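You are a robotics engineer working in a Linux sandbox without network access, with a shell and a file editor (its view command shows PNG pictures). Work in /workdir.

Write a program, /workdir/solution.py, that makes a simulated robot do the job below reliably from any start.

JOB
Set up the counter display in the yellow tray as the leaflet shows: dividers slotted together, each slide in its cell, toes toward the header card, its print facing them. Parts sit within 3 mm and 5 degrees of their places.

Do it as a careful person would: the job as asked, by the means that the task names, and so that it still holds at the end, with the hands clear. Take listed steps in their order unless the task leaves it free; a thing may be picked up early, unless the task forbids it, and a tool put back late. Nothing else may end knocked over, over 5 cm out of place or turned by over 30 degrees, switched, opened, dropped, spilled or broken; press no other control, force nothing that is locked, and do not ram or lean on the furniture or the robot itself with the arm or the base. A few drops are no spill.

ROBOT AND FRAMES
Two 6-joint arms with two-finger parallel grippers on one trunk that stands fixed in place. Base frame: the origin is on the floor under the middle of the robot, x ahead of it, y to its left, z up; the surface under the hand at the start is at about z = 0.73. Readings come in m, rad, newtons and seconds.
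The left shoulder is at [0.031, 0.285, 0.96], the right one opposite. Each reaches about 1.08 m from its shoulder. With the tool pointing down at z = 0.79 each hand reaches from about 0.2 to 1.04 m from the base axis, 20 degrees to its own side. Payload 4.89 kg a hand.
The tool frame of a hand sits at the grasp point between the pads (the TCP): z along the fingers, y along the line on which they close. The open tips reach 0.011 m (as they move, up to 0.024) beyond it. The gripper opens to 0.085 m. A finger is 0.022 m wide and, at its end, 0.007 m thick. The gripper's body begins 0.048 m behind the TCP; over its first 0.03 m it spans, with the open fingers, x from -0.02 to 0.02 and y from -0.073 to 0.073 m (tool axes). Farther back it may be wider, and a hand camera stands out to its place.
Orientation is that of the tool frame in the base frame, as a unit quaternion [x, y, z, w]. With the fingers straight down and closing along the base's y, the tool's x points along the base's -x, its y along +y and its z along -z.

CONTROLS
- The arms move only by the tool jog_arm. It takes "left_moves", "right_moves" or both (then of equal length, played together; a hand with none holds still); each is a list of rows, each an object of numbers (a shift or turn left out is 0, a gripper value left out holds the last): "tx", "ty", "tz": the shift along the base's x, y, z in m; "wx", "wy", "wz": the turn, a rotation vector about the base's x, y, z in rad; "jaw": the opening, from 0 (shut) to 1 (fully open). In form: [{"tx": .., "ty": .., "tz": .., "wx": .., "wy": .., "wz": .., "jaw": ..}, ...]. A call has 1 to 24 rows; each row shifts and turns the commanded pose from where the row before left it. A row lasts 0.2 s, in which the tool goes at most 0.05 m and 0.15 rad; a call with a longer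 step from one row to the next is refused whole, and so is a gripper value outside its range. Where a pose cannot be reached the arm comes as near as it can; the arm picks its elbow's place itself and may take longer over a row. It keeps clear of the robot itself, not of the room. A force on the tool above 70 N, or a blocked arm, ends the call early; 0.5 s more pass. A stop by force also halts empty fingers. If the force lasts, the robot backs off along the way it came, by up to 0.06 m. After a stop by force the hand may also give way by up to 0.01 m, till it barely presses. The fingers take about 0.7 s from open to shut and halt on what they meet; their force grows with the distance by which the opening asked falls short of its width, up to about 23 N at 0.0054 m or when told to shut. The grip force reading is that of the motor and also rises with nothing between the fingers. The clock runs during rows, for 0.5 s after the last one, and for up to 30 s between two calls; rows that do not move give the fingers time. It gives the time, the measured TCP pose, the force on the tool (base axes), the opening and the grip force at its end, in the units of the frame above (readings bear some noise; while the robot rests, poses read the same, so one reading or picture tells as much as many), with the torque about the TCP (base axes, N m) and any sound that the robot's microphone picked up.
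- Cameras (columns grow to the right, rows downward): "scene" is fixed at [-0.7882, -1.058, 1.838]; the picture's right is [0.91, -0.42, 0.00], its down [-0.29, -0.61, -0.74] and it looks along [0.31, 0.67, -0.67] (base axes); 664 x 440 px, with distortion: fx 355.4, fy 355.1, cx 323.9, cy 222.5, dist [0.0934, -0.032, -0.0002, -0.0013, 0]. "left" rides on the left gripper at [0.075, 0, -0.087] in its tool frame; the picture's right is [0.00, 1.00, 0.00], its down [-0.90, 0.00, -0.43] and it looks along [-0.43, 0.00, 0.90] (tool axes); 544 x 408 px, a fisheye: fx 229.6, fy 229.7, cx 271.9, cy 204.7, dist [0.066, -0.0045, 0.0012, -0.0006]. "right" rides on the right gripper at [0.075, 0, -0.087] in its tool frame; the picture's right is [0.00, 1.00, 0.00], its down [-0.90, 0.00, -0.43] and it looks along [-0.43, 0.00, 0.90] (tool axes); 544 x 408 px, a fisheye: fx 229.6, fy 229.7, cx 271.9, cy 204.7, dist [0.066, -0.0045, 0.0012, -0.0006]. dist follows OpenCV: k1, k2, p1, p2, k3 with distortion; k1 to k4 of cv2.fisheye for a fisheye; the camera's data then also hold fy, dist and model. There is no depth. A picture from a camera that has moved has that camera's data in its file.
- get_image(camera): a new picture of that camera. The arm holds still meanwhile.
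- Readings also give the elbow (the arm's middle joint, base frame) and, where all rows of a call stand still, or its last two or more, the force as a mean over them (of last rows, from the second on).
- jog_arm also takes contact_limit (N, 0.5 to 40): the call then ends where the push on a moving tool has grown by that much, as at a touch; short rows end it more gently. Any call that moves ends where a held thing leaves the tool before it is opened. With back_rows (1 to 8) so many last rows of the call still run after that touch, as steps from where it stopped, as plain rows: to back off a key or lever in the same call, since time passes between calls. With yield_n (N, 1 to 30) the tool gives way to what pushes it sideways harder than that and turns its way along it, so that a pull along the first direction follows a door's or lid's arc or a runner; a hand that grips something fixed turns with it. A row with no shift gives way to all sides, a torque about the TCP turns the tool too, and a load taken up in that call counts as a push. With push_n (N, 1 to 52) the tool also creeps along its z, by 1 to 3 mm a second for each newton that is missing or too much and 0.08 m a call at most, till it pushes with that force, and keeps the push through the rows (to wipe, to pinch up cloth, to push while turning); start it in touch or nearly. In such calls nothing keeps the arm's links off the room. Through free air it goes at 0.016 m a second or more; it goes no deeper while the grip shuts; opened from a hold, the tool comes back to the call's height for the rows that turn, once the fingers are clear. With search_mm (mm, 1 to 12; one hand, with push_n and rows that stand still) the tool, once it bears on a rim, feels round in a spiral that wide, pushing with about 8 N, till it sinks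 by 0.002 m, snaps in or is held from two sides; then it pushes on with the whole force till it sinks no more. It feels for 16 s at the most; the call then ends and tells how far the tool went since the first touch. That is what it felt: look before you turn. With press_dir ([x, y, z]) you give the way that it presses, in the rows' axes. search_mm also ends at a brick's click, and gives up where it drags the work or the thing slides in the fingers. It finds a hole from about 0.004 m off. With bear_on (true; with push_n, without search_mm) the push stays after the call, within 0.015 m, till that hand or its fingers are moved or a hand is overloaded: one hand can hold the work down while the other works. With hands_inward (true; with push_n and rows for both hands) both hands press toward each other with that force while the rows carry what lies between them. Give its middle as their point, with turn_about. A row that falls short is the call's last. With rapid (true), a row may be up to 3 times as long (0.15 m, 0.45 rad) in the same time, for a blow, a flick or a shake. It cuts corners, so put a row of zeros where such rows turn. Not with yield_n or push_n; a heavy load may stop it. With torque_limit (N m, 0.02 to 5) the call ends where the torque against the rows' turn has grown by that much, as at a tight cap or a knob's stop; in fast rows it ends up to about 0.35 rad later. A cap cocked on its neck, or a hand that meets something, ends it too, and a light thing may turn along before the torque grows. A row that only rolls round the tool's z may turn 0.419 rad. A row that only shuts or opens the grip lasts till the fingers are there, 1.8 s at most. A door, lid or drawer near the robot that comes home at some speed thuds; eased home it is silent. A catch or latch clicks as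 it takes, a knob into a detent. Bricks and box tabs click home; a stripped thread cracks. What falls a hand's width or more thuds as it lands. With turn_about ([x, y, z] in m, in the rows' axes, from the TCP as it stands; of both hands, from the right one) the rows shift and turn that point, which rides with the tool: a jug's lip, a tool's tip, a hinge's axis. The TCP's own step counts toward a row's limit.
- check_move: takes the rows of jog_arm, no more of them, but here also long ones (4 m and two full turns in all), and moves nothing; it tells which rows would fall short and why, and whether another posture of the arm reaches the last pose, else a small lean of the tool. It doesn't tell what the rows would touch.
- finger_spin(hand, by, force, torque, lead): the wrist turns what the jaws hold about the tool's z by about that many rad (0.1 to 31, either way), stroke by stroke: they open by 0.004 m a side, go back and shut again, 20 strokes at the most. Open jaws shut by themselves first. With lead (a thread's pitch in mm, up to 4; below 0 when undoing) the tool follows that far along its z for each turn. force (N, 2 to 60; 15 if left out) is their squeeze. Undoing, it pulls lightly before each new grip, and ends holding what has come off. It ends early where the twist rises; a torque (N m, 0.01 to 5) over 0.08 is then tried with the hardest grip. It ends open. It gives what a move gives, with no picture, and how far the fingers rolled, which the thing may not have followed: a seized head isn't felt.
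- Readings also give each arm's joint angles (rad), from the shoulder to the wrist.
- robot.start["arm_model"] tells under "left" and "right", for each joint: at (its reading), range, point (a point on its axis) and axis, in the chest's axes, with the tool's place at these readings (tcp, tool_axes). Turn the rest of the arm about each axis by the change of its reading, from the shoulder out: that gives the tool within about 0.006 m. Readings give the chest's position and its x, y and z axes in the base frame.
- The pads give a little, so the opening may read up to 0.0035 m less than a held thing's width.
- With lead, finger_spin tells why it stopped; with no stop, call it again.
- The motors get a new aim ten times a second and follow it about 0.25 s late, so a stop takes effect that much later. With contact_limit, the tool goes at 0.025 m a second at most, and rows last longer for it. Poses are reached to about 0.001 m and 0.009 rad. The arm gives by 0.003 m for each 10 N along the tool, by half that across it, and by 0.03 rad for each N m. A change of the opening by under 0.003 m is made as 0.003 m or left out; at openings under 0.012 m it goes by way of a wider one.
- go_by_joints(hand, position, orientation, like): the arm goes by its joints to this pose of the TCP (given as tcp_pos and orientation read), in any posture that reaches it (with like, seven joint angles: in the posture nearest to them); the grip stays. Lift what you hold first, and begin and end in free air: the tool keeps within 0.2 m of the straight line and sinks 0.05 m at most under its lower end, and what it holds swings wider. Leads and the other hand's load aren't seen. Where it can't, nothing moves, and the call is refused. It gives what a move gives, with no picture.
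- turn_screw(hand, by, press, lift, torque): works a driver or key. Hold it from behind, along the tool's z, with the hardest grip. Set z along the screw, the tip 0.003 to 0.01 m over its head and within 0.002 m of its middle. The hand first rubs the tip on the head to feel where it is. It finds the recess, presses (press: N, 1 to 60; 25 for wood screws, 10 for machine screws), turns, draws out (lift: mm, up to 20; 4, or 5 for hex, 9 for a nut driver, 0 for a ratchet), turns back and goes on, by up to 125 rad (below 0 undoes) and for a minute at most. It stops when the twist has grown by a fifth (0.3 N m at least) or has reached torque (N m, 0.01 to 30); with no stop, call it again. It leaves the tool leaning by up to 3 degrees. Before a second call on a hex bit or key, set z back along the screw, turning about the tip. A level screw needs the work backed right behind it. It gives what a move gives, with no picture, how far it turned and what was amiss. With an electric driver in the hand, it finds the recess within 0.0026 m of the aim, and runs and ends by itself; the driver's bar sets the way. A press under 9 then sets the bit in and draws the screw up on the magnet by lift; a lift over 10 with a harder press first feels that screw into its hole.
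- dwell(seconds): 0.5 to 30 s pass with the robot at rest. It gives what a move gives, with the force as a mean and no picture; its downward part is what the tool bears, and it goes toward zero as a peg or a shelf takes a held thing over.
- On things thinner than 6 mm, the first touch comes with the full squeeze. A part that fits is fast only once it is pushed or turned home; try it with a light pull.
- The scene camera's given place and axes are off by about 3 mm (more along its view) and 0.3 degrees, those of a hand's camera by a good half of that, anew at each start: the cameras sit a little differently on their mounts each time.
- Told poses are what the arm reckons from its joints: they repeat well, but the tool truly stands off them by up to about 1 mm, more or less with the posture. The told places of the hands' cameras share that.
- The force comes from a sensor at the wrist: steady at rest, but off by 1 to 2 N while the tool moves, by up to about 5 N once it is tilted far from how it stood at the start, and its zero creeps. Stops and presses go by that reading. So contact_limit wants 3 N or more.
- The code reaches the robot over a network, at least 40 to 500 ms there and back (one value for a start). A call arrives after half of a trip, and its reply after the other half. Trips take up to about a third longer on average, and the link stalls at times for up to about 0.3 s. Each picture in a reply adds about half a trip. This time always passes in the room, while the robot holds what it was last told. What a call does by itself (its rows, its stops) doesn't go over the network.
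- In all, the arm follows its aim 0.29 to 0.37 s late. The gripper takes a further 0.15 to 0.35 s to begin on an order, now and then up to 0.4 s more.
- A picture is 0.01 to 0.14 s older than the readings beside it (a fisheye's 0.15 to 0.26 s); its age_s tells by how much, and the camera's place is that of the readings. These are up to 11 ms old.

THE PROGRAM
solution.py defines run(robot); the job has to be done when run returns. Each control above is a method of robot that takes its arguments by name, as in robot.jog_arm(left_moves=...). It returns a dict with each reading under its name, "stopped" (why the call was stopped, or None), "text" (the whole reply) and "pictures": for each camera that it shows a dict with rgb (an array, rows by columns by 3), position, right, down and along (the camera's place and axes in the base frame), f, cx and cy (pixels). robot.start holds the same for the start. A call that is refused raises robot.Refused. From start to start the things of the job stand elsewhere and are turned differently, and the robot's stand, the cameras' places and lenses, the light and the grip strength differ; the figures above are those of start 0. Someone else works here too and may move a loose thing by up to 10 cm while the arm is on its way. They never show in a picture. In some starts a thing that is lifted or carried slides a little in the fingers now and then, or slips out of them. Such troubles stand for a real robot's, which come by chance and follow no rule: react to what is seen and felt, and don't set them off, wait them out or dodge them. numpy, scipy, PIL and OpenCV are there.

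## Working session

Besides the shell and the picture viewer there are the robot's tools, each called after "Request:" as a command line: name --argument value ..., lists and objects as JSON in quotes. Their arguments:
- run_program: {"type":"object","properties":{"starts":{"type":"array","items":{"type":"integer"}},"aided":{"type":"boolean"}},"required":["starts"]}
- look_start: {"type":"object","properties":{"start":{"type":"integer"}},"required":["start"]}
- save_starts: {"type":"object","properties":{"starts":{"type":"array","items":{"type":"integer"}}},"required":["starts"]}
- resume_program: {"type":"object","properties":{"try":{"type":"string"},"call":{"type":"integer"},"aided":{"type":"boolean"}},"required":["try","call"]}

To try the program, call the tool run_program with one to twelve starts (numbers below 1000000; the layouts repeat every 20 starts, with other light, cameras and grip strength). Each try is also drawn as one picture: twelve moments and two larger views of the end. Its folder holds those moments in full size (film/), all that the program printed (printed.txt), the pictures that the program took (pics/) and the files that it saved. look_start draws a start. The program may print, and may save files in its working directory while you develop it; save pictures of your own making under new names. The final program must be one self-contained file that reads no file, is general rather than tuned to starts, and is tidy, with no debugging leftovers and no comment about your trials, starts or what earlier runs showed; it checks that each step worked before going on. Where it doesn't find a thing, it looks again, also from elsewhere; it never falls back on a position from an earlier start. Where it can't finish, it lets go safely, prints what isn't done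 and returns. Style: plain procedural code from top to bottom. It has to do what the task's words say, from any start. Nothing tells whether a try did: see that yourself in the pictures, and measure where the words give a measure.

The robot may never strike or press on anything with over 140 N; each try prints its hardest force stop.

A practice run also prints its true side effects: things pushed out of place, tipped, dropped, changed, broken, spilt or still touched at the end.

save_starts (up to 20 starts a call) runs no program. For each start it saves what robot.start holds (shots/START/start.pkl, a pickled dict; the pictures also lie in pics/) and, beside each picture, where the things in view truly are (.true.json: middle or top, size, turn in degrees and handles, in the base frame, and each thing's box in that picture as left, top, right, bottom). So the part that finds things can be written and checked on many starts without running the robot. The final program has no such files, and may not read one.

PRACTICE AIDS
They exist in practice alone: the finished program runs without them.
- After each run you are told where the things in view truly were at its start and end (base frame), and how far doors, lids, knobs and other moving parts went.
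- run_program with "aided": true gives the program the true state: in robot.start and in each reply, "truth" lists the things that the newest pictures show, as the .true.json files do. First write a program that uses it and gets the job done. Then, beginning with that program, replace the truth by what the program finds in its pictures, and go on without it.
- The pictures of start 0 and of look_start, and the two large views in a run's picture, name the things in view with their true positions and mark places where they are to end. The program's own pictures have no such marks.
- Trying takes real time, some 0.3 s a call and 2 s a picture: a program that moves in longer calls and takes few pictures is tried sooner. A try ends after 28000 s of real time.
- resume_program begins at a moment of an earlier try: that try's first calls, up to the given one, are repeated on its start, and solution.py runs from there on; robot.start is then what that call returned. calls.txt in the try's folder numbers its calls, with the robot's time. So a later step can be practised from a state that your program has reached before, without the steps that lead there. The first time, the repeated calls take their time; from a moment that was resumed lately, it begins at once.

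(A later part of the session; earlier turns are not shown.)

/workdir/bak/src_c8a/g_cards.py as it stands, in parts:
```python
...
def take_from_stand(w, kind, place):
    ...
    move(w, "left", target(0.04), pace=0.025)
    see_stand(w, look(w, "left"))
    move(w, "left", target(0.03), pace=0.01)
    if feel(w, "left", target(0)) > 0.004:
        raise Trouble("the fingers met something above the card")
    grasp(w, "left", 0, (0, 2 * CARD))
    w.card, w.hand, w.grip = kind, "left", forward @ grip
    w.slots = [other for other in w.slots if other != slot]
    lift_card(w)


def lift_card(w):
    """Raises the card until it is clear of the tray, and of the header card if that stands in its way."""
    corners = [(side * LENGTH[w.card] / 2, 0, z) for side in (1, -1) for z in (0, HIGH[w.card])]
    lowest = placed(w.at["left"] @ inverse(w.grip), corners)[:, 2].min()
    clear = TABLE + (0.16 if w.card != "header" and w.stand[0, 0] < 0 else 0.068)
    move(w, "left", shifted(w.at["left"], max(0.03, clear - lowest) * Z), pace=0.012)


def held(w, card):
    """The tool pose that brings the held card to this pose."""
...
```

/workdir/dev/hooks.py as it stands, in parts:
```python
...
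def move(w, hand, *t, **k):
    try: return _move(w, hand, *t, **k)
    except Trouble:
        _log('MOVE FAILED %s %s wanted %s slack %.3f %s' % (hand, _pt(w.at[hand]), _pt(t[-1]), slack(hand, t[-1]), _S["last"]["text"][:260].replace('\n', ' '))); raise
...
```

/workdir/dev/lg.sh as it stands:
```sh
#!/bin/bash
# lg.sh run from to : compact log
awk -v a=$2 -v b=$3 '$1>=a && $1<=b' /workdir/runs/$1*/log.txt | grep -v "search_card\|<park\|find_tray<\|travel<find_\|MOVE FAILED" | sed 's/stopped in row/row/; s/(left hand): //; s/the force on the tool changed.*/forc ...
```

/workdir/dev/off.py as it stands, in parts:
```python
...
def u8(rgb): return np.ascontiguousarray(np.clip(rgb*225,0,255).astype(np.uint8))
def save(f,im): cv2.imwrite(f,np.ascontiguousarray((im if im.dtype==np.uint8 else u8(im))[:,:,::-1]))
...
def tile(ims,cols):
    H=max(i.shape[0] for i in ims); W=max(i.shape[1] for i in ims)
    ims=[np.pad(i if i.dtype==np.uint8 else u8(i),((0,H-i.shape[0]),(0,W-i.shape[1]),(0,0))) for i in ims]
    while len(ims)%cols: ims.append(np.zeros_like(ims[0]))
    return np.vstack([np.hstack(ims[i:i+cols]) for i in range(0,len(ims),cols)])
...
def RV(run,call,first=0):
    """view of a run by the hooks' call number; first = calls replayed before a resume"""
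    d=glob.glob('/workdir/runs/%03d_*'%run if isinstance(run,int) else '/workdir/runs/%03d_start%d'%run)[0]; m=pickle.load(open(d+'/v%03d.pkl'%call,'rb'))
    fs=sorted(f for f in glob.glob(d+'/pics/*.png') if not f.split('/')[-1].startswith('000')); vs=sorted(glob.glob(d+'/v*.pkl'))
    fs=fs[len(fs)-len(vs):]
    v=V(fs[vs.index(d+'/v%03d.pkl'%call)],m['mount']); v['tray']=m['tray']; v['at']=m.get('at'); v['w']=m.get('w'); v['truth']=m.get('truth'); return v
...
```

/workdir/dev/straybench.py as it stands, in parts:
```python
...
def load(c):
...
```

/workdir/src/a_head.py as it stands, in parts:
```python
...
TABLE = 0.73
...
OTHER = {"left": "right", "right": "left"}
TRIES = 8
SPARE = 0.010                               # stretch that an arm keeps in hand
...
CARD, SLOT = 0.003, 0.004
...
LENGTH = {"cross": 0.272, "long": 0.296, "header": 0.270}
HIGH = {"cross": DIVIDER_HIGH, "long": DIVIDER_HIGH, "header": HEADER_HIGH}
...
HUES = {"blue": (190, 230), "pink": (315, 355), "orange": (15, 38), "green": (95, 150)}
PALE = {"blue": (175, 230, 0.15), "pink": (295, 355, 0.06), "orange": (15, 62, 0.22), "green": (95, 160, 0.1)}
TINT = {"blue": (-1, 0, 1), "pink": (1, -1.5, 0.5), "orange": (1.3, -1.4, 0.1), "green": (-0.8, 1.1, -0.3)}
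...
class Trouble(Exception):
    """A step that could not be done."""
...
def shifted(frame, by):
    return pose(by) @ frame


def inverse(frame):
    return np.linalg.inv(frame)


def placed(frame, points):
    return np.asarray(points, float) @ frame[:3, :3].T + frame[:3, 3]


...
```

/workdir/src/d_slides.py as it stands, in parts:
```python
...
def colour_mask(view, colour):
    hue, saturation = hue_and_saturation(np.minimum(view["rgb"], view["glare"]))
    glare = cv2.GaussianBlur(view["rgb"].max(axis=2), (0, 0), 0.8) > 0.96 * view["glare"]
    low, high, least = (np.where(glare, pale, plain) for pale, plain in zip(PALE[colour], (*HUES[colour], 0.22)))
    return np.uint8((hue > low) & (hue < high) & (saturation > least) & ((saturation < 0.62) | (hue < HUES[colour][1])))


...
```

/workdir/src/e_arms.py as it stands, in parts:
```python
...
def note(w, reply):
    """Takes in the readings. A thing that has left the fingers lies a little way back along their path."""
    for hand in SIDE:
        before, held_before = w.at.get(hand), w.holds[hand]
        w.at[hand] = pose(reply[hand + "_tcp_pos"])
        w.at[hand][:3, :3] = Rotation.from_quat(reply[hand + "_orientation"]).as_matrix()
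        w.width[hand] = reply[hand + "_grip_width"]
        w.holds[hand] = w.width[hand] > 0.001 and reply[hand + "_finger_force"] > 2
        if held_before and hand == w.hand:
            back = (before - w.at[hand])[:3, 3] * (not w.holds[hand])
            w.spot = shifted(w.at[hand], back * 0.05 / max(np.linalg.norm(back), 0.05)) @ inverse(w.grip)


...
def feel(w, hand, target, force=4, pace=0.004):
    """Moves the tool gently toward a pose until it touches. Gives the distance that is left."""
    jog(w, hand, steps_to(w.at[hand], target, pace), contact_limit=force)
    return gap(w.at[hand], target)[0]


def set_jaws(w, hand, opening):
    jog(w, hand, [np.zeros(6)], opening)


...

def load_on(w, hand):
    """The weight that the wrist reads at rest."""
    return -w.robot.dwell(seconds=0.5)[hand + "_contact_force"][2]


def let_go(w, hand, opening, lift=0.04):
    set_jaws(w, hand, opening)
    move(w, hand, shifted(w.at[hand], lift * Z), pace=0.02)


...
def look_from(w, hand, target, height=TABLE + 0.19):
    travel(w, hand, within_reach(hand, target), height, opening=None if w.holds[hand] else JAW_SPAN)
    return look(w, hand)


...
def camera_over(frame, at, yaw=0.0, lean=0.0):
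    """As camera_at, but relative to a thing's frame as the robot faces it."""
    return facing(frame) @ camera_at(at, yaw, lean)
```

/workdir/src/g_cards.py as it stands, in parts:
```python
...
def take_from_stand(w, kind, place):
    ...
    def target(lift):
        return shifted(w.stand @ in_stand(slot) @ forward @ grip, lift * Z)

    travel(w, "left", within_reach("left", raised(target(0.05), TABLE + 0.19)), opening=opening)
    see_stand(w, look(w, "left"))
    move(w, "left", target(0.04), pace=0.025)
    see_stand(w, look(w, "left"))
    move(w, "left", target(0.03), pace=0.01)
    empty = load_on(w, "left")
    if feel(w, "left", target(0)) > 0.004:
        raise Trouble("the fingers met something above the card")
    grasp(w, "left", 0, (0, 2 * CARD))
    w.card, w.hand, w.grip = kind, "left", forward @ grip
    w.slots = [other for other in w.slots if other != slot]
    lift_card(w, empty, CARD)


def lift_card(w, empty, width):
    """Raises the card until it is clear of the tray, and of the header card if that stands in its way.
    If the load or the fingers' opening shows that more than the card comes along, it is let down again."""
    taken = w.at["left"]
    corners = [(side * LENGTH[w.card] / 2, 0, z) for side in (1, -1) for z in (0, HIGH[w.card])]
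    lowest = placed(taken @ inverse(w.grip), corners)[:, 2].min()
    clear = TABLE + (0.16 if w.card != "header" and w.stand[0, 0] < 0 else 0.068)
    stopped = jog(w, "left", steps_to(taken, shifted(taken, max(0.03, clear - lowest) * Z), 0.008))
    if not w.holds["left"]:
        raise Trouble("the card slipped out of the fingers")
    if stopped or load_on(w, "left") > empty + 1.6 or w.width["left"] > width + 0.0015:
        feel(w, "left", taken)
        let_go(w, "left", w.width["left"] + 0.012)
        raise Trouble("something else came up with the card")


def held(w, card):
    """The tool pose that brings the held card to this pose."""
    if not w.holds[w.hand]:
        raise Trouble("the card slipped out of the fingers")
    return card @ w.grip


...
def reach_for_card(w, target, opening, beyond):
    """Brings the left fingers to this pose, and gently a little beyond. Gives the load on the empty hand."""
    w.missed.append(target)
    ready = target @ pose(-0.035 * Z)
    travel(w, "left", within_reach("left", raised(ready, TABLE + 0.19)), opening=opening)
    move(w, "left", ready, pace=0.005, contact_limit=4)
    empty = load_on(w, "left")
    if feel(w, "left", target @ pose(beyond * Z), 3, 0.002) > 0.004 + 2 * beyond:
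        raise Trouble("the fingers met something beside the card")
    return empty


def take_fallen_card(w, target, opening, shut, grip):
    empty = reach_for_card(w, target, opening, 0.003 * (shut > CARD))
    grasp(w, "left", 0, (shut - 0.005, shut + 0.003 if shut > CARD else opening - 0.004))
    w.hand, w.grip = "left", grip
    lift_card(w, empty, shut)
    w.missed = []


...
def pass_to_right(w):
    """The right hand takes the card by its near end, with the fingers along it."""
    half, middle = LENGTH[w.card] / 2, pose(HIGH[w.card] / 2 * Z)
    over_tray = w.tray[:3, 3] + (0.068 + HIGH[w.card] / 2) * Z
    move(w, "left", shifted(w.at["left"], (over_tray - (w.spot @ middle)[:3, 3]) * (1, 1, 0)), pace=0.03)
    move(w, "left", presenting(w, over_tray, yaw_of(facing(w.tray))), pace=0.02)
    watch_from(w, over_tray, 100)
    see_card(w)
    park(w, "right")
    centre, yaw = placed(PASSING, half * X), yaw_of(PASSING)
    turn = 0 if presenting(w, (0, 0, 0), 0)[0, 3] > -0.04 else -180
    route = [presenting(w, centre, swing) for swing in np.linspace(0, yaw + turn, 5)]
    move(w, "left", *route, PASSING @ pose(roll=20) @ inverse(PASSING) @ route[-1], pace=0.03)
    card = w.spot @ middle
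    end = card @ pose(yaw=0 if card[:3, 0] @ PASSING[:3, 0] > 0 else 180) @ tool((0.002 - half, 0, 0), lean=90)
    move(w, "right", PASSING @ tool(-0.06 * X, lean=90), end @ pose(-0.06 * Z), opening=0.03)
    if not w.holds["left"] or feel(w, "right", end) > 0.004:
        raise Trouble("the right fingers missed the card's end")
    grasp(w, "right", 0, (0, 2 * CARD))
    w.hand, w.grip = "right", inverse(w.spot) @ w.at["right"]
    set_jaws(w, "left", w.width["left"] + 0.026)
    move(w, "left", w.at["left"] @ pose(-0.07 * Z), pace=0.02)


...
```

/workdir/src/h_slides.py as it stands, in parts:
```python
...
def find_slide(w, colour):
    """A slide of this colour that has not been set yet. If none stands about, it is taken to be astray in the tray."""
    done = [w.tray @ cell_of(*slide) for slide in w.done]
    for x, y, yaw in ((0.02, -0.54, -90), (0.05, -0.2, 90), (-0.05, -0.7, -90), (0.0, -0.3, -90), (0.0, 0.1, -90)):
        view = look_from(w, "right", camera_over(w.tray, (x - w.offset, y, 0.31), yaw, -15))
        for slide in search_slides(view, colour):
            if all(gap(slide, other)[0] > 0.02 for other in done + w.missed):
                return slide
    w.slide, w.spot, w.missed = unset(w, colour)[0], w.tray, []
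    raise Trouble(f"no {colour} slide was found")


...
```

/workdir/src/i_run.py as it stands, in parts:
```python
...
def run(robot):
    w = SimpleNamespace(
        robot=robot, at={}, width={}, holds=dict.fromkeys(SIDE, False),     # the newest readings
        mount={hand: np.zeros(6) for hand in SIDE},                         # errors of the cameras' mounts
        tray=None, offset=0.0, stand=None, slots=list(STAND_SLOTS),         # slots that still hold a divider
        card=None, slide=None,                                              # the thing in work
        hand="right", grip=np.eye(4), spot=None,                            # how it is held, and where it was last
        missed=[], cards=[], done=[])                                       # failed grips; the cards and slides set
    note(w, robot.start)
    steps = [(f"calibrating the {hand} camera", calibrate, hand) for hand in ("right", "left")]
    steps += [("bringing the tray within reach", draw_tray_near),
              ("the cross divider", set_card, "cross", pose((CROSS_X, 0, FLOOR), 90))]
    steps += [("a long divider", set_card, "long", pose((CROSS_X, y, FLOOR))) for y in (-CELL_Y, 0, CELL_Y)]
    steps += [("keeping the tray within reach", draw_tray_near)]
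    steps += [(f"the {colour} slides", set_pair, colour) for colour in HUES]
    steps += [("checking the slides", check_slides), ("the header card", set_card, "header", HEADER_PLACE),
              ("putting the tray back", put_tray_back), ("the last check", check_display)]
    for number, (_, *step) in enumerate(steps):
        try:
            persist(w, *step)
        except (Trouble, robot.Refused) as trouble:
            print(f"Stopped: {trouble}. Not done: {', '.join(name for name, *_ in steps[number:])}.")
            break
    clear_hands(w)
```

```bash
cd /workdir; cat dev/lc.sh; dev/lc.sh 028_start419 100 262 | cut -c1-150 | head -90; grep -h "take_fallen_card\|lift_card" runs/027_start305/log.txt runs/027_start314/log.txt | grep "F\[" | cut -c1-130 | head -30
```

```text
#!/bin/bash
# lc.sh run from to : card recovery log
awk -v a=$2 -v b=$3 '$1>=a && $1<=b' /workdir/runs/$1*/log.txt | grep -v "<search_card\|<park\|find_tray<\|travel<find_\|MOVE FAILED\|LOOK left $\|LOOK right $\|WAYUP\|\[4[45][0-9.]* -\?4[45][0-9.]* \(999\|1000\)" | sed 's/stopped in row/row/; s/(left hand): //; s/the force on the tool changed.*/force/; s/; the commanded.*//; s/jog<//; s/<[a-z_]*:/:/; s/ r-\?0.0\b//g; s/ p-\?0.0\b//g; s/\(blue\|pink\|green\|orange\) s\?l\?\[[^]]*\] y[-0-9]* t[0-9]*//g' | cut -c1-${4:-210}
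100  270 grasp: l [843.0 333.1 777.3] h8.8 F[0.0, 0.3, 2.3] w2.7 g27.8 
101  273 lift_card: l [843.1 333.0 837.1] h8.8 F[1.0, 0.7, -0.3] w2.7 g27.9 
102  274 lift_card: LOAD 0.20
103  279 feel: l [843.7 333.8 777.3] h8.9 F[0.9, -0.3, 1.7] w2.7 g27.5 
104  281 set_jaws: l [843.6 333.8 776.8] h8.9 F[0.7, 0.0, 0.9] w14.8 g0.1 
105  283 let_go: l [843.3 333.9 817.1] h8.9 F[0.8, 0.7, -0.4] w14.8 g0.0 
105  283 PRINT Trying again: something else came up with the card.
119  318 best_of: CARD [865.7 337.5 755.5] y8.8 p0.1 r0.8 sh0.89
119  318 best_of: CARD [865.9 337.3 755.1] y8.7 p-0.1 r-0.6 sh0.88
119  318 best_of: CARD [865.9 337.2 751.8] y8.7 p-0.1 r-2.3 sh0.79
120  330 travel: l [832.7 331.5 920.2] h9.1 F[0.5, 1.3, 1.0] w18.2 g0.0 
121  336 reach_for_card: l [832.8 331.1 812.3] h8.5 F[1.3, 0.0, 1.3] w18.2 g0.1 
122  337 reach_for_card: LOAD -0.80
123  342 feel: l [833.3 333.1 776.0] h8.5 F[0.9, -0.5, 1.0] w18.2 g0.0 
124  344 grasp: l [833.3 332.9 776.1] h8.6 F[0.8, -0.8, 0.7] w2.7 g27.8 
125  347 lift_card: l [832.8 332.9 835.6] h8.5 F[0.9, 0.2, 0.0] w0.0 g23.4 STOP row 9 the held thing left the tool
125  347 PRINT Trying again: the card slipped out of the fingers.
131  368 find_fallen_card: LOOK left card st[0.859, 0.375, 0.741] y-81 t0
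139  382 best_of: CARD [866.9 336.8 764.0] y8.3 p4.3 r1.6 sh0.91
139  382 best_of: CARD [866.1 337.7 759.9] y8.2 p4.1 r-1.5 sh0.68
139  382 best_of: CARD [865.5 336.4 759.5] y8.4 p3.9 r-2.2 sh0.95
140  393 travel: l [901.3 343.3 920.0] h8.4 F[0.8, 0.5, 0.4] w17.5 g0.1 
141  399 reach_for_card: l [901.6 343.6 811.9] h8.4 F[0.8, 0.3, 1.4] w17.5 g0.1 
142  401 reach_for_card: LOAD -1.30
143  406 feel: l [900.3 341.2 778.1] h8.4 F[0.4, -0.4, 1.0] w17.5 g0.0 
144  408 grasp: l [900.3 341.3 778.2] h8.5 F[0.3, -0.2, 1.3] w2.7 g28.2 
145  411 lift_card: l [900.3 341.4 843.6] h8.4 F[0.7, 0.9, -0.6] w2.7 g28.3 
146  413 lift_card: LOAD 0.40
147  418 feel: l [900.3 341.4 778.9] h8.4 F[0.7, 0.4, 1.3] w2.7 g28.1 
148  420 set_jaws: l [900.3 341.3 779.0] h8.4 F[1.1, -0.3, 0.9] w14.8 g0.1 
149  422 let_go: l [900.1 341.4 819.1] h8.4 F[0.6, 0.4, 0.2] w14.8 g0.1 
149  422 PRINT Trying again: something else came up with the card.
163  457 best_of: CARD [864.7 336.9 755.5] y8.1 p0.1 r0.7 sh0.88
163  457 best_of: CARD [864.7 336.6 756.1] y8.1 p0.2 r-0.5 sh0.87
163  457 best_of: CARD [864.9 336.5 751.3] y8.1 p0.1 r-2.5 sh0.87
164  469 travel: l [765.7 322.3 919.8] h7.7 F[0.6, 0.9, 1.3] w17.9 g0.0 
165  475 reach_for_card: l [765.4 322.4 812.1] h8.1 F[0.2, 0.4, 1.2] w17.9 g0.0 
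166  476 reach_for_card: LOAD -1.30
167  482 feel: l [765.5 322.6 776.2] h8.1 F[0.7, 0.2, 1.2] w17.9 g0.2 
168  484 grasp: l [765.5 322.5 776.2] h8.1 F[0.9, 0.8, 0.7] w2.7 g27.7 
169  487 lift_card: l [765.3 322.4 838.3] h8.1 F[0.2, 0.5, -0.2] w2.7 g28.3 
170  488 lift_card: LOAD 0.20
171  492 insert_card: l [626.6 69.9 838.5] h8.1 F[1.4, 1.5, -0.4] w2.7 g28.1 
172  494 insert_card: l [623.2 82.5 829.9] h0.5 F[1.4, -1.0, 0.9] w2.7 g27.8 
173  494 insert_card: LOOK left one-slo[0.723, 0.083, 0.81] y0 t1
173  494 see_tray: tray [725.0 83.9 730.0] y0.3 sh1.00
174  500 travel: r [753.2 -80.5 928.5] h100.1 F[0.2, -1.8, 0.9] w85.1 g0.0 
175  500 see_card: tray [724.2 83.1 730.0] y0.6 sh0.77
175  500 insert_card: GRIP [-100.3 0.1 38.3] y-180.0 p-0.4 r-180.0 intray [-1.2 -0.5 62.6] y0.2 p-0.5 r0.3
176  503 insert_card: l [623.1 83.5 824.3] h0.5 F[0.6, 0.1, 0.7] w2.7 g28.0 
177  505 line_up: l [623.7 83.8 814.2] h0.1 F[0.7, 0.5, 0.4] w2.7 g28.2 
178  506 line_up: l [624.3 83.6 814.2] h0.1 F[0.3, 0.8, 0.7] w2.7 g28.3 
179  508 line_up: l [624.3 83.6 814.2] h0.1 F[0.4, 0.6, 0.9] w2.7 g28.1 
180  510 line_up: l [624.3 83.7 814.2] h0.6 F[0.4, 0.2, 0.3] w2.7 g27.3 
181  514 feel: l [624.7 83.0 794.2] h0.6 F[0.3, 0.8, 1.3] w2.7 g27.8 
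182  516 lower_long: l [621.4 83.3 794.1] h0.6 F[1.1, 0.3, 1.3] w2.7 g27.9 
183  519 feel: l [621.4 83.1 783.3] h0.6 F[0.2, 0.1, 1.4] w2.7 g28.2 
184  521 set_jaws: l [621.4 83.1 783.4] h0.6 F[0.2, -0.1, 1.3] w14.1 g0.1 
185  524 let_go: l [621.3 83.2 833.9] h0.6 F[0.3, 0.6, 0.3] w14.1 g0.0 
186  524 insert_card: LOOK right three-s[0.722, 0.084, 0.751] y-90 t0 one-slo[0.721, 0.084, 0.751] y0 t0
186  524 insert_card: tray [722.8 83.1 730.0] y0.6 sh0.97
186  524 insert_card: SEATED True
187  530 === 6 set_card ('long', array([[ 1.   ,  0.   ,  0.   , -0.002],
189  535 find_stand: found [859.4 374.1 730.0] y8.3
190  542 travel: l [714.9 391.2 920.3] h8.4 F[-0.2, 0.2, 0.3] w15.6 g0.0 
191  542 see_stand: fit [859.1 374.8 730.0] y8.2 sh0.98
192  545 take_from_stand: l [714.9 392.9 819.2] h7.9 F[-0.5, 0.3, 0.3] w15.6 g0.2 
193  545 see_stand: fit [859.5 374.9 730.0] y8.1 sh0.98
194  547 take_from_stand: l [714.7 392.8 810.0] h8.4 F[0.3, 0.0, 0.6] w15.6 g0.0 
195  549 take_from_stand: LOAD -0.70
196  552 feel: l [716.8 392.1 779.6] h7.9 F[0.0, 0.9, -0.1] w15.6 g0.0 
197  554 grasp: l [716.8 392.2 779.5] h8.0 F[0.0, 1.2, 0.0] w2.7 g28.0 
198  557 lift_card: l [716.4 392.6 840.2] h7.9 F[0.0, 0.6, -1.5] w2.7 g28.2 
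199  559 lift_card: LOAD 1.30
200  564 feel: l [716.7 392.2 780.1] h8.4 F[-0.2, -0.4, 1.8] w3.0 g28.0 
201  566 set_jaws: l [716.7 392.4 779.9] h8.4 F[-0.1, -0.2, 1.0] w14.8 g0.1 
202  568 let_go: l [716.4 392.4 819.9] h8.4 F[-0.8, -0.1, -0.8] w14.8 g0.1 
202  568 PRINT Trying again: something else came up with the card.
216  602 best_of: CARD [855.0 412.8 755.2] y8.2 p0.2 r0.4 sh0.90
216  602 best_of: CARD [842.5 402.6 795.4] y8.8 p-0.8 r-22.8 sh0.51
216  602 best_of: CARD [842.9 471.6 709.6] y10.1 p-4.1 r10.6 sh0.58
217  613 travel: l [700.4 390.1 920.1] h8.1 F[-1.1, 1.2, -0.4] w17.9 g0.0 
219  620 reach_for_card: l [701.1 390.2 805.4] h8.1 F[0.0, 0.3, 0.1] w17.9 g0.1 
220  622 reach_for_card: LOAD -0.50
221  627 feel: l [717.0 391.7 774.5] h8.4 F[-0.6, 0.5, 0.7] w17.9 g0.0 
222  629 grasp: l [717.0 391.7 774.5] h8.4 F[-0.8, 0.7, 0.6] w2.7 g27.8 
223  632 lift_card: l [716.9 391.7 835.7] h8.4 F[-0.5, -0.2, -1.1] w2.7 g28.6 
224  633 lift_card: LOAD 1.20
225  638 feel: l [717.0 392.1 774.6] h8.4 F[-0.4, 0.0, 0.0] w2.7 g28.3 
226  640 set_jaws: l [717.0 392.1 774.6] h8.4 F[-0.5, -0.1, -0.1] w14.8 g0.0 
 40  100 jog<lift_card: l [852.1 428.5 837.5] h1.5 F[-0.1, 0.4, -0.3] w2.8 g19.1 
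 64  167 jog<take_fallen_card: l [677.0 181.8 799.9] h-59.8 F[0.3, 0.5, 0.6] w18.4 g0.0 
 67  176 jog<take_fallen_card: l [676.7 181.5 783.5] h-60.3 F[0.1, 0.2, -0.1] w2.8 g18.5 
 69  178 jog<lift_card: l [677.1 181.6 837.7] h-60.3 F[-0.2, -0.1, -0.3] w2.8 g19.1 
 97  238 jog<lift_card: l [831.4 352.0 837.3] h1.5 F[0.2, 0.0, -0.1] w2.8 g18.9 
133  328 jog<lift_card: l [830.7 390.0 837.7] h1.4 F[-0.1, 0.0, -0.1] w2.8 g19.3 
151  374 jog<take_fallen_card: l [818.2 368.6 809.4] h1.7 F[-0.2, 0.0, 0.5] w44.9 g0.0 
154  383 jog<take_fallen_card: l [818.3 368.4 791.5] h1.7 F[-0.3, 0.1, -0.2] w34.0 g23.9 
155  385 jog<lift_card: l [818.2 368.9 821.8] h1.7 F[-0.1, -0.2, 0.1] w34.0 g23.9 
216  542 jog<take_fallen_card: l [817.8 442.0 804.9] h1.5 F[-0.8, -0.7, 1.0] w27.6 g0.1 
219  551 jog<take_fallen_card: l [817.6 459.9 794.4] h1.1 F[-0.9, -0.4, 0.4] w6.9 g23.1 
220  552 jog<lift_card: l [817.3 459.7 830.6] h1.1 F[-0.8, -0.2, -2.9] w3.2 g19.5 
 31   83 jog<lift_card: l [683.3 424.2 836.6] h2.5 F[-0.4, 0.8, -0.6] w2.8 g35.3 
 49  134 jog<take_fallen_card: l [651.9 362.9 815.0] h2.3 F[-3.0, -0.1, -0.6] w22.4 g0.1 
 52  148 jog<take_fallen_card: l [651.8 379.4 803.1] h2.7 F[-3.2, 0.8, -4.6] w6.0 g39.6 
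 53  150 jog<lift_card: l [651.7 379.4 833.5] h2.7 F[-2.8, 1.2, -4.1] w6.0 g39.7 
```

```bash
cd /workdir; dev/lc.sh 028_start419 227 275 | cut -c1-150; cat > /tmp/a.py <<'E'
exec(open('/workdir/dev/off.py').read())
v=RV((28,412),211); m=colour_mask(v,'pink')
save('/tmp/a.png',tile([cv2.resize(x[40:140,230:390],None,fx=4,fy=4) for x in (u8(v['rgb']),np.dstack([m*255]*3))],2))
E
python3 /tmp/a.py
```

```text
227  642 let_go: l [716.8 392.0 814.2] h8.4 F[-0.2, 0.3, -0.9] w14.8 g0.0 
227  642 PRINT Trying again: something else came up with the card.
241  676 best_of: CARD [855.0 413.0 754.9] y8.3 r0.6 sh0.85
241  676 best_of: CARD [829.0 402.0 792.4] y8.3 p0.1 r-24.9 sh0.45
241  676 best_of: CARD [849.0 473.2 709.7] y8.3 r14.0 sh0.55
243  692 travel: l [858.1 390.1 919.8] h-81.9 F[0.8, 0.3, 0.1] w0.0 g24.1 
244  698 reach_for_card: l [858.1 390.6 823.7] h-81.8 F[0.1, -0.2, 1.9] w0.0 g24.4 
245  699 reach_for_card: LOAD -1.80
246  704 feel: l [856.9 403.8 794.4] h-81.8 F[0.8, -0.8, 1.7] w0.0 g23.6 STOP row 20 force
247  709 draw_card_out: l [792.1 393.0 791.6] h-81.8 F[3.1, -0.8, 5.2] w0.0 g23.3 
248  711 draw_card_out: l [794.7 376.3 826.8] h-81.8 F[1.2, 0.0, -0.3] w0.0 g24.1 
251  720 find_fallen_card: LOOK left one-slo[0.832, 0.411, 0.755] y9 t0 header [0.841, 0.446, 0.805] y9 t5 card st[0.852, 0.376, 0.741] y-81 t0
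259  734 best_of: CARD [832.4 411.3 755.5] y8.5 p0.1 r-0.5 sh0.90
259  734 best_of: CARD [728.1 225.0 714.5] y0.2 p0.5 r-2.1 sh0.66
259  734 best_of: CARD [703.1 214.3 706.7] y0.4 p-0.2 r-40.5 sh0.59
260  745 travel: l [701.9 391.4 920.3] h8.7 F[0.3, 2.0, 0.7] w17.5 g0.1 
261  751 reach_for_card: l [701.9 391.8 812.7] h8.7 F[0.6, 0.8, 1.7] w17.5 g0.5 
262  753 reach_for_card: LOAD -1.80
263  758 feel: l [700.4 391.3 776.2] h8.4 F[0.3, 0.2, 1.1] w17.5 g0.1 
264  761 grasp: l [700.4 391.2 776.6] h8.0 F[0.1, -1.0, 1.6] w3.0 g27.9 
265  764 lift_card: l [699.8 391.3 835.7] h8.4 F[-0.1, 0.2, 0.7] w3.0 g27.9 
266  766 lift_card: LOAD -0.80
267  770 insert_card: l [592.6 63.9 834.9] h8.4 F[0.8, 0.7, 1.0] w2.7 g27.5 
268  772 insert_card: l [588.5 149.5 830.4] h0.2 F[0.8, -0.1, 0.8] w2.7 g28.3 
269  772 insert_card: LOOK left one-slo[0.724, 0.149, 0.808] y0 t0 header [0.843, 0.456, 0.805] y8 t5
269  772 see_tray: tray [724.1 83.8 730.0] y0.4 sh0.99
270  778 travel: r [751.1 -12.5 928.6] h100.4 F[0.1, -1.3, 0.6] w85.1 g0.1 
271  778 see_card: tray [722.9 82.9 730.0] y0.6 sh0.52
271  778 insert_card: GRIP [-136.9 0.4 38.9] y-180.0 r-180.0 intray [1.9 65.7 61.3] y-0.2 p0.1 r0.1
272  781 insert_card: l [584.9 150.4 825.1] h0.7 F[0.3, -0.5, 1.3] w2.7 g27.7 
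273  783 line_up: l [586.4 150.6 814.5] h0.1 F[0.4, -0.2, 1.0] w2.7 g27.6 
274  785 line_up: l [586.2 150.4 815.9] h0.6 F[0.5, 0.1, 0.4] w2.7 g28.0 
275  787 line_up: l [586.4 150.6 814.7] h0.7 F[0.7, -0.1, 1.5] w2.7 g27.3 
```

View /tmp/a.png

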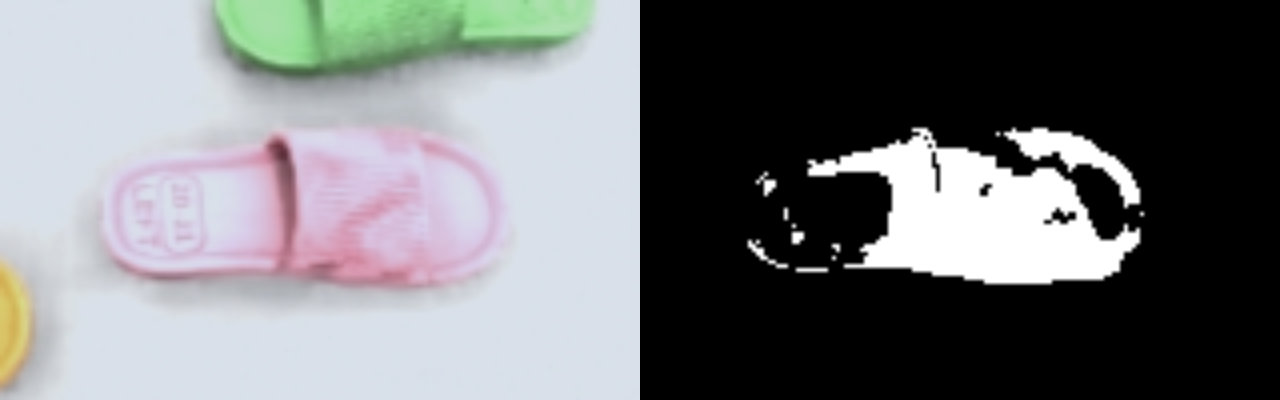

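```bash
cd /workdir; python3 - <<'E'
def sub(p,*pairs):
    s=open(p).read()
    for a,b in pairs:
        assert s.count(a)==1,(p,a,s.count(a)); s=s.replace(a,b)
    open(p,'w').write(s)
sub('src/a_head.py',('(295, 355, 0.06)','(295, 355, 0.05)'),('TRIES = 8','TRIES = 10'))
sub('src/h_slides.py',('''    for x, y, yaw in ((0.02, -0.54, -90), (0.05, -0.2, 90), (-0.05, -0.7, -90), (0.0, -0.3, -90), (0.0, 0.1, -90)):
        view = look_from(w, "right", camera_over(w.tray, (x - w.offset, y, 0.31), yaw, -15))
''','''    for x, y, z, yaw in ((0.02, -0.54, 0.31, -90), (0.05, -0.2, 0.31, 90), (0.03, -0.35, 0.23, 90),
                         (-0.05, -0.7, 0.31, -90), (0, -0.38, 0.23, -90), (0, -0.3, 0.31, -90), (0, 0.1, 0.31, -90)):
        view = look_from(w, "right", camera_over(w.tray, (x - w.offset, y, z), yaw, -15))
'''))
sub('src/e_arms.py',('''def load_on(w, hand):
    """The weight that the wrist reads at rest."""
    return -w.robot.dwell(seconds=0.5)[hand + "_contact_force"][2]


''',''),('''        w.width[hand] = reply[hand + "_grip_width"]
''','''        w.width[hand], w.load[hand] = reply[hand + "_grip_width"], -reply[hand + "_contact_force"][2]
'''))
sub('src/i_run.py',('at={}, width={}, holds','at={}, width={}, load={}, holds'))
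s=open('src/g_cards.py').read()
old=s[s.index("def lift_card"):s.index("def held(")]
sub('src/g_cards.py',(old,'''def lift_card(w):
    """Raises the card until it is clear of the tray, and of the header card if that stands in its way."""
    corners = [(side * LENGTH[w.card] / 2, 0, z) for side in (1, -1) for z in (0, HIGH[w.card])]
    lowest = placed(w.spot, corners)[:, 2].min()
    clear = TABLE + (0.16 if w.card != "header" and w.stand[0, 0] < 0 else 0.068)
    move(w, "left", shifted(w.at["left"], max(0.03, clear - lowest) * Z), pace=0.008)


'''),('''    empty = load_on(w, "left")
    if feel(w, "left", target(0))''','''    if feel(w, "left", target(0))'''),
('''    w.card, w.hand, w.grip = kind, "left", forward @ grip
''','''    w.card = kind
    take_hold(w, "left", forward @ grip)
'''),('    lift_card(w, empty, CARD)\n','    lift_card(w)\n'),
(''' and gently a little beyond. Gives the load on the empty hand."""''',''' and gently a little beyond. Gives the empty hand's load."""'''),
('    empty = load_on(w, "left")\n','    empty = w.load["left"]\n'),
('''def take_fallen_card(w, target, opening, shut, grip):
''','''def take_fallen_card(w, target, opening, shut, grip):
    """Lifts the card, and lets it down again if the load or the fingers' opening shows that more comes along."""
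'''),
('''    w.hand, w.grip = "left", grip
    lift_card(w, empty, shut)
''','''    take_hold(w, "left", grip)
    taken = w.at["left"]
    lift_card(w)
    if w.load["left"] > empty + 2.7 or w.width["left"] > shut + 0.0015:
        feel(w, "left", taken)
        let_go(w, "left", w.width["left"] + 0.012)
        raise Trouble("something else came up with the card")
'''),
('''    w.hand, w.grip = "right", inverse(w.spot) @ w.at["right"]
''','''    take_hold(w, "right", inverse(w.spot) @ w.at["right"])
'''),
('''    w.hand, w.grip = "left", grip
    set_jaws(w, "right", 0.03)''','''    take_hold(w, "left", grip)
    set_jaws(w, "right", 0.03)'''))
sub('src/e_arms.py',('''def let_go(''','''def take_hold(w, hand, grip):
    """Notes which hand has the thing in work, and the tool's pose in that thing's frame."""
    w.hand, w.grip, w.spot = hand, grip, w.at[hand] @ inverse(grip)


def let_go('''))
sub('src/i_run.py',('''        w.hand, w.grip = "right", inverse(w.spot) @ w.at["right"]
''','''        take_hold(w, "right", inverse(w.spot) @ w.at["right"])
'''))
E
sed -i '/_wrap(.load_on/d' dev/hooks.py; ./mk.sh; cat bak/src_c8a/g_cards.py | sed -n '/^def lift_card/,/^def held/p'
```

```text
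def lift_card(w):
    """Raises the card until it is clear of the tray, and of the header card if that stands in its way."""
    corners = [(side * LENGTH[w.card] / 2, 0, z) for side in (1, -1) for z in (0, HIGH[w.card])]
    lowest = placed(w.at["left"] @ inverse(w.grip), corners)[:, 2].min()
    clear = TABLE + (0.16 if w.card != "header" and w.stand[0, 0] < 0 else 0.068)
    move(w, "left", shifted(w.at["left"], max(0.03, clear - lowest) * Z), pace=0.012)


def held(w, card):
```

```bash
cd /workdir; dev/lg.sh 028_start413 20 48 150; dev/lg.sh 028_start405 20 32 150 | grep "feel\|grasp"
```

```text
 20   52 travel: l [834.0 63.2 921.1] h-91.0 F[-0.1, -1.0, -0.2] w85.3 g0.0 
 21   52 calibrate: LOOK left 
 21   52 calibrate: mount [ 0.5644  0.1628  1.0123 -4.3175  2.3598 -0.4347] tray [831.3 90.1 730.0] y179.1 sh0.93
 21   52 === 2 draw_tray_near ()
 22   58 travel: l [793.8 121.0 953.3] h-1.2 F[-0.2, 0.0, 0.2] w85.3 g0.1 
 23   58 look_at_tray: LOOK left 
 23   58 see_tray: tray [830.9 90.2 730.0] y179.0 sh0.95
 24   65 travel: l [681.3 59.2 818.1] h89.0 F[0.4, 0.0, 0.3] w24.1 g0.1 
 25   69 feel: l [681.0 59.5 778.6] h89.0 F[0.7, -0.3, 0.3] w24.1 g0.1 
 26   71 grasp: l [681.0 59.5 778.7] h89.0 F[0.7, -0.3, 0.5] w0.0 g27.8 
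 27   72 grasp: l [681.0 59.5 778.6] h89.0 F[0.7, -0.4, 0.3] w0.0 g27.5 
 28   74 set_jaws: l [681.0 59.5 778.6] h89.0 F[0.6, -0.3, 0.4] w24.1 g0.1 
 28   74 PRINT Trying again: the left fingers did not get hold.
 33   94 travel: l [782.0 98.3 953.2] h-0.5 F[-0.1, -0.6, 0.3] w85.0 g0.1 
 34   94 look_at_tray: LOOK left 
 34   94 see_tray: tray [777.6 81.4 730.0] y179.4 sh0.96
 35  100 travel: l [629.1 50.4 817.9] h89.4 F[0.3, -0.3, 0.4] w24.5 g0.1 
 36  103 feel: l [627.8 49.8 778.5] h89.4 F[0.2, -0.9, 0.1] w24.5 g0.2 
 37  105 grasp: l [627.8 49.7 778.6] h89.4 F[0.0, -1.3, 0.6] w11.5 g34.5 
 38  108 feel: l [598.8 49.5 778.7] h89.4 F[0.6, -0.1, -0.3] w11.2 g33.7 
 39  110 set_jaws: l [598.8 49.6 778.7] h89.4 F[0.4, -0.4, -0.5] w21.6 g0.0 
 40  112 let_go: l [598.9 49.5 818.1] h89.4 F[1.0, -0.7, -0.4] w21.6 g0.1 
 41  117 travel: l [775.4 87.1 953.1] h-0.3 F[-0.3, -0.2, 0.1] w85.3 g0.0 
 42  117 look_at_tray: LOOK left display[0.747, 0.083, 0.756] y90 t0
 42  117 see_tray: tray [745.8 81.9 730.0] y179.6 sh0.98
 42  117 === 3 set_card ('cross', array([[ 0.   , -1.   ,  0.   , -0.002],
 44  122 find_stand: LOOK left 
 44  122 find_stand: found [820.6 354.6 730.0] y3.6
 45  129 travel: l [820.4 353.3 919.7] h3.7 F[0.0, 0.4, 0.1] w16.6 g0.1 
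 46  129 take_from_stand: LOOK left orange [0.885, 0.644, 0.745] y-90 t0
 46  129 see_stand: fit [821.9 354.8 730.0] y3.6 sh0.99
 47  132 take_from_stand: l [821.8 354.8 817.6] h3.8 F[0.0, 0.0, 0.0] w16.6 g0.0 
 48  132 take_from_stand: LOOK left 
 48  132 see_stand: fit [821.0 354.2 730.0] y3.6 sh0.84
 24   68 feel: l [574.4 111.1 778.2] h93.0 F[-0.3, 0.4, 0.9] w24.4 g0.1 
 25   70 grasp: l [574.4 111.1 778.3] h93.0 F[-0.7, 0.5, 2.2] w11.2 g38.6 
 26   73 feel: l [547.0 110.5 778.4] h93.0 F[-1.0, 0.2, 0.6] w11.2 g39.0 
```

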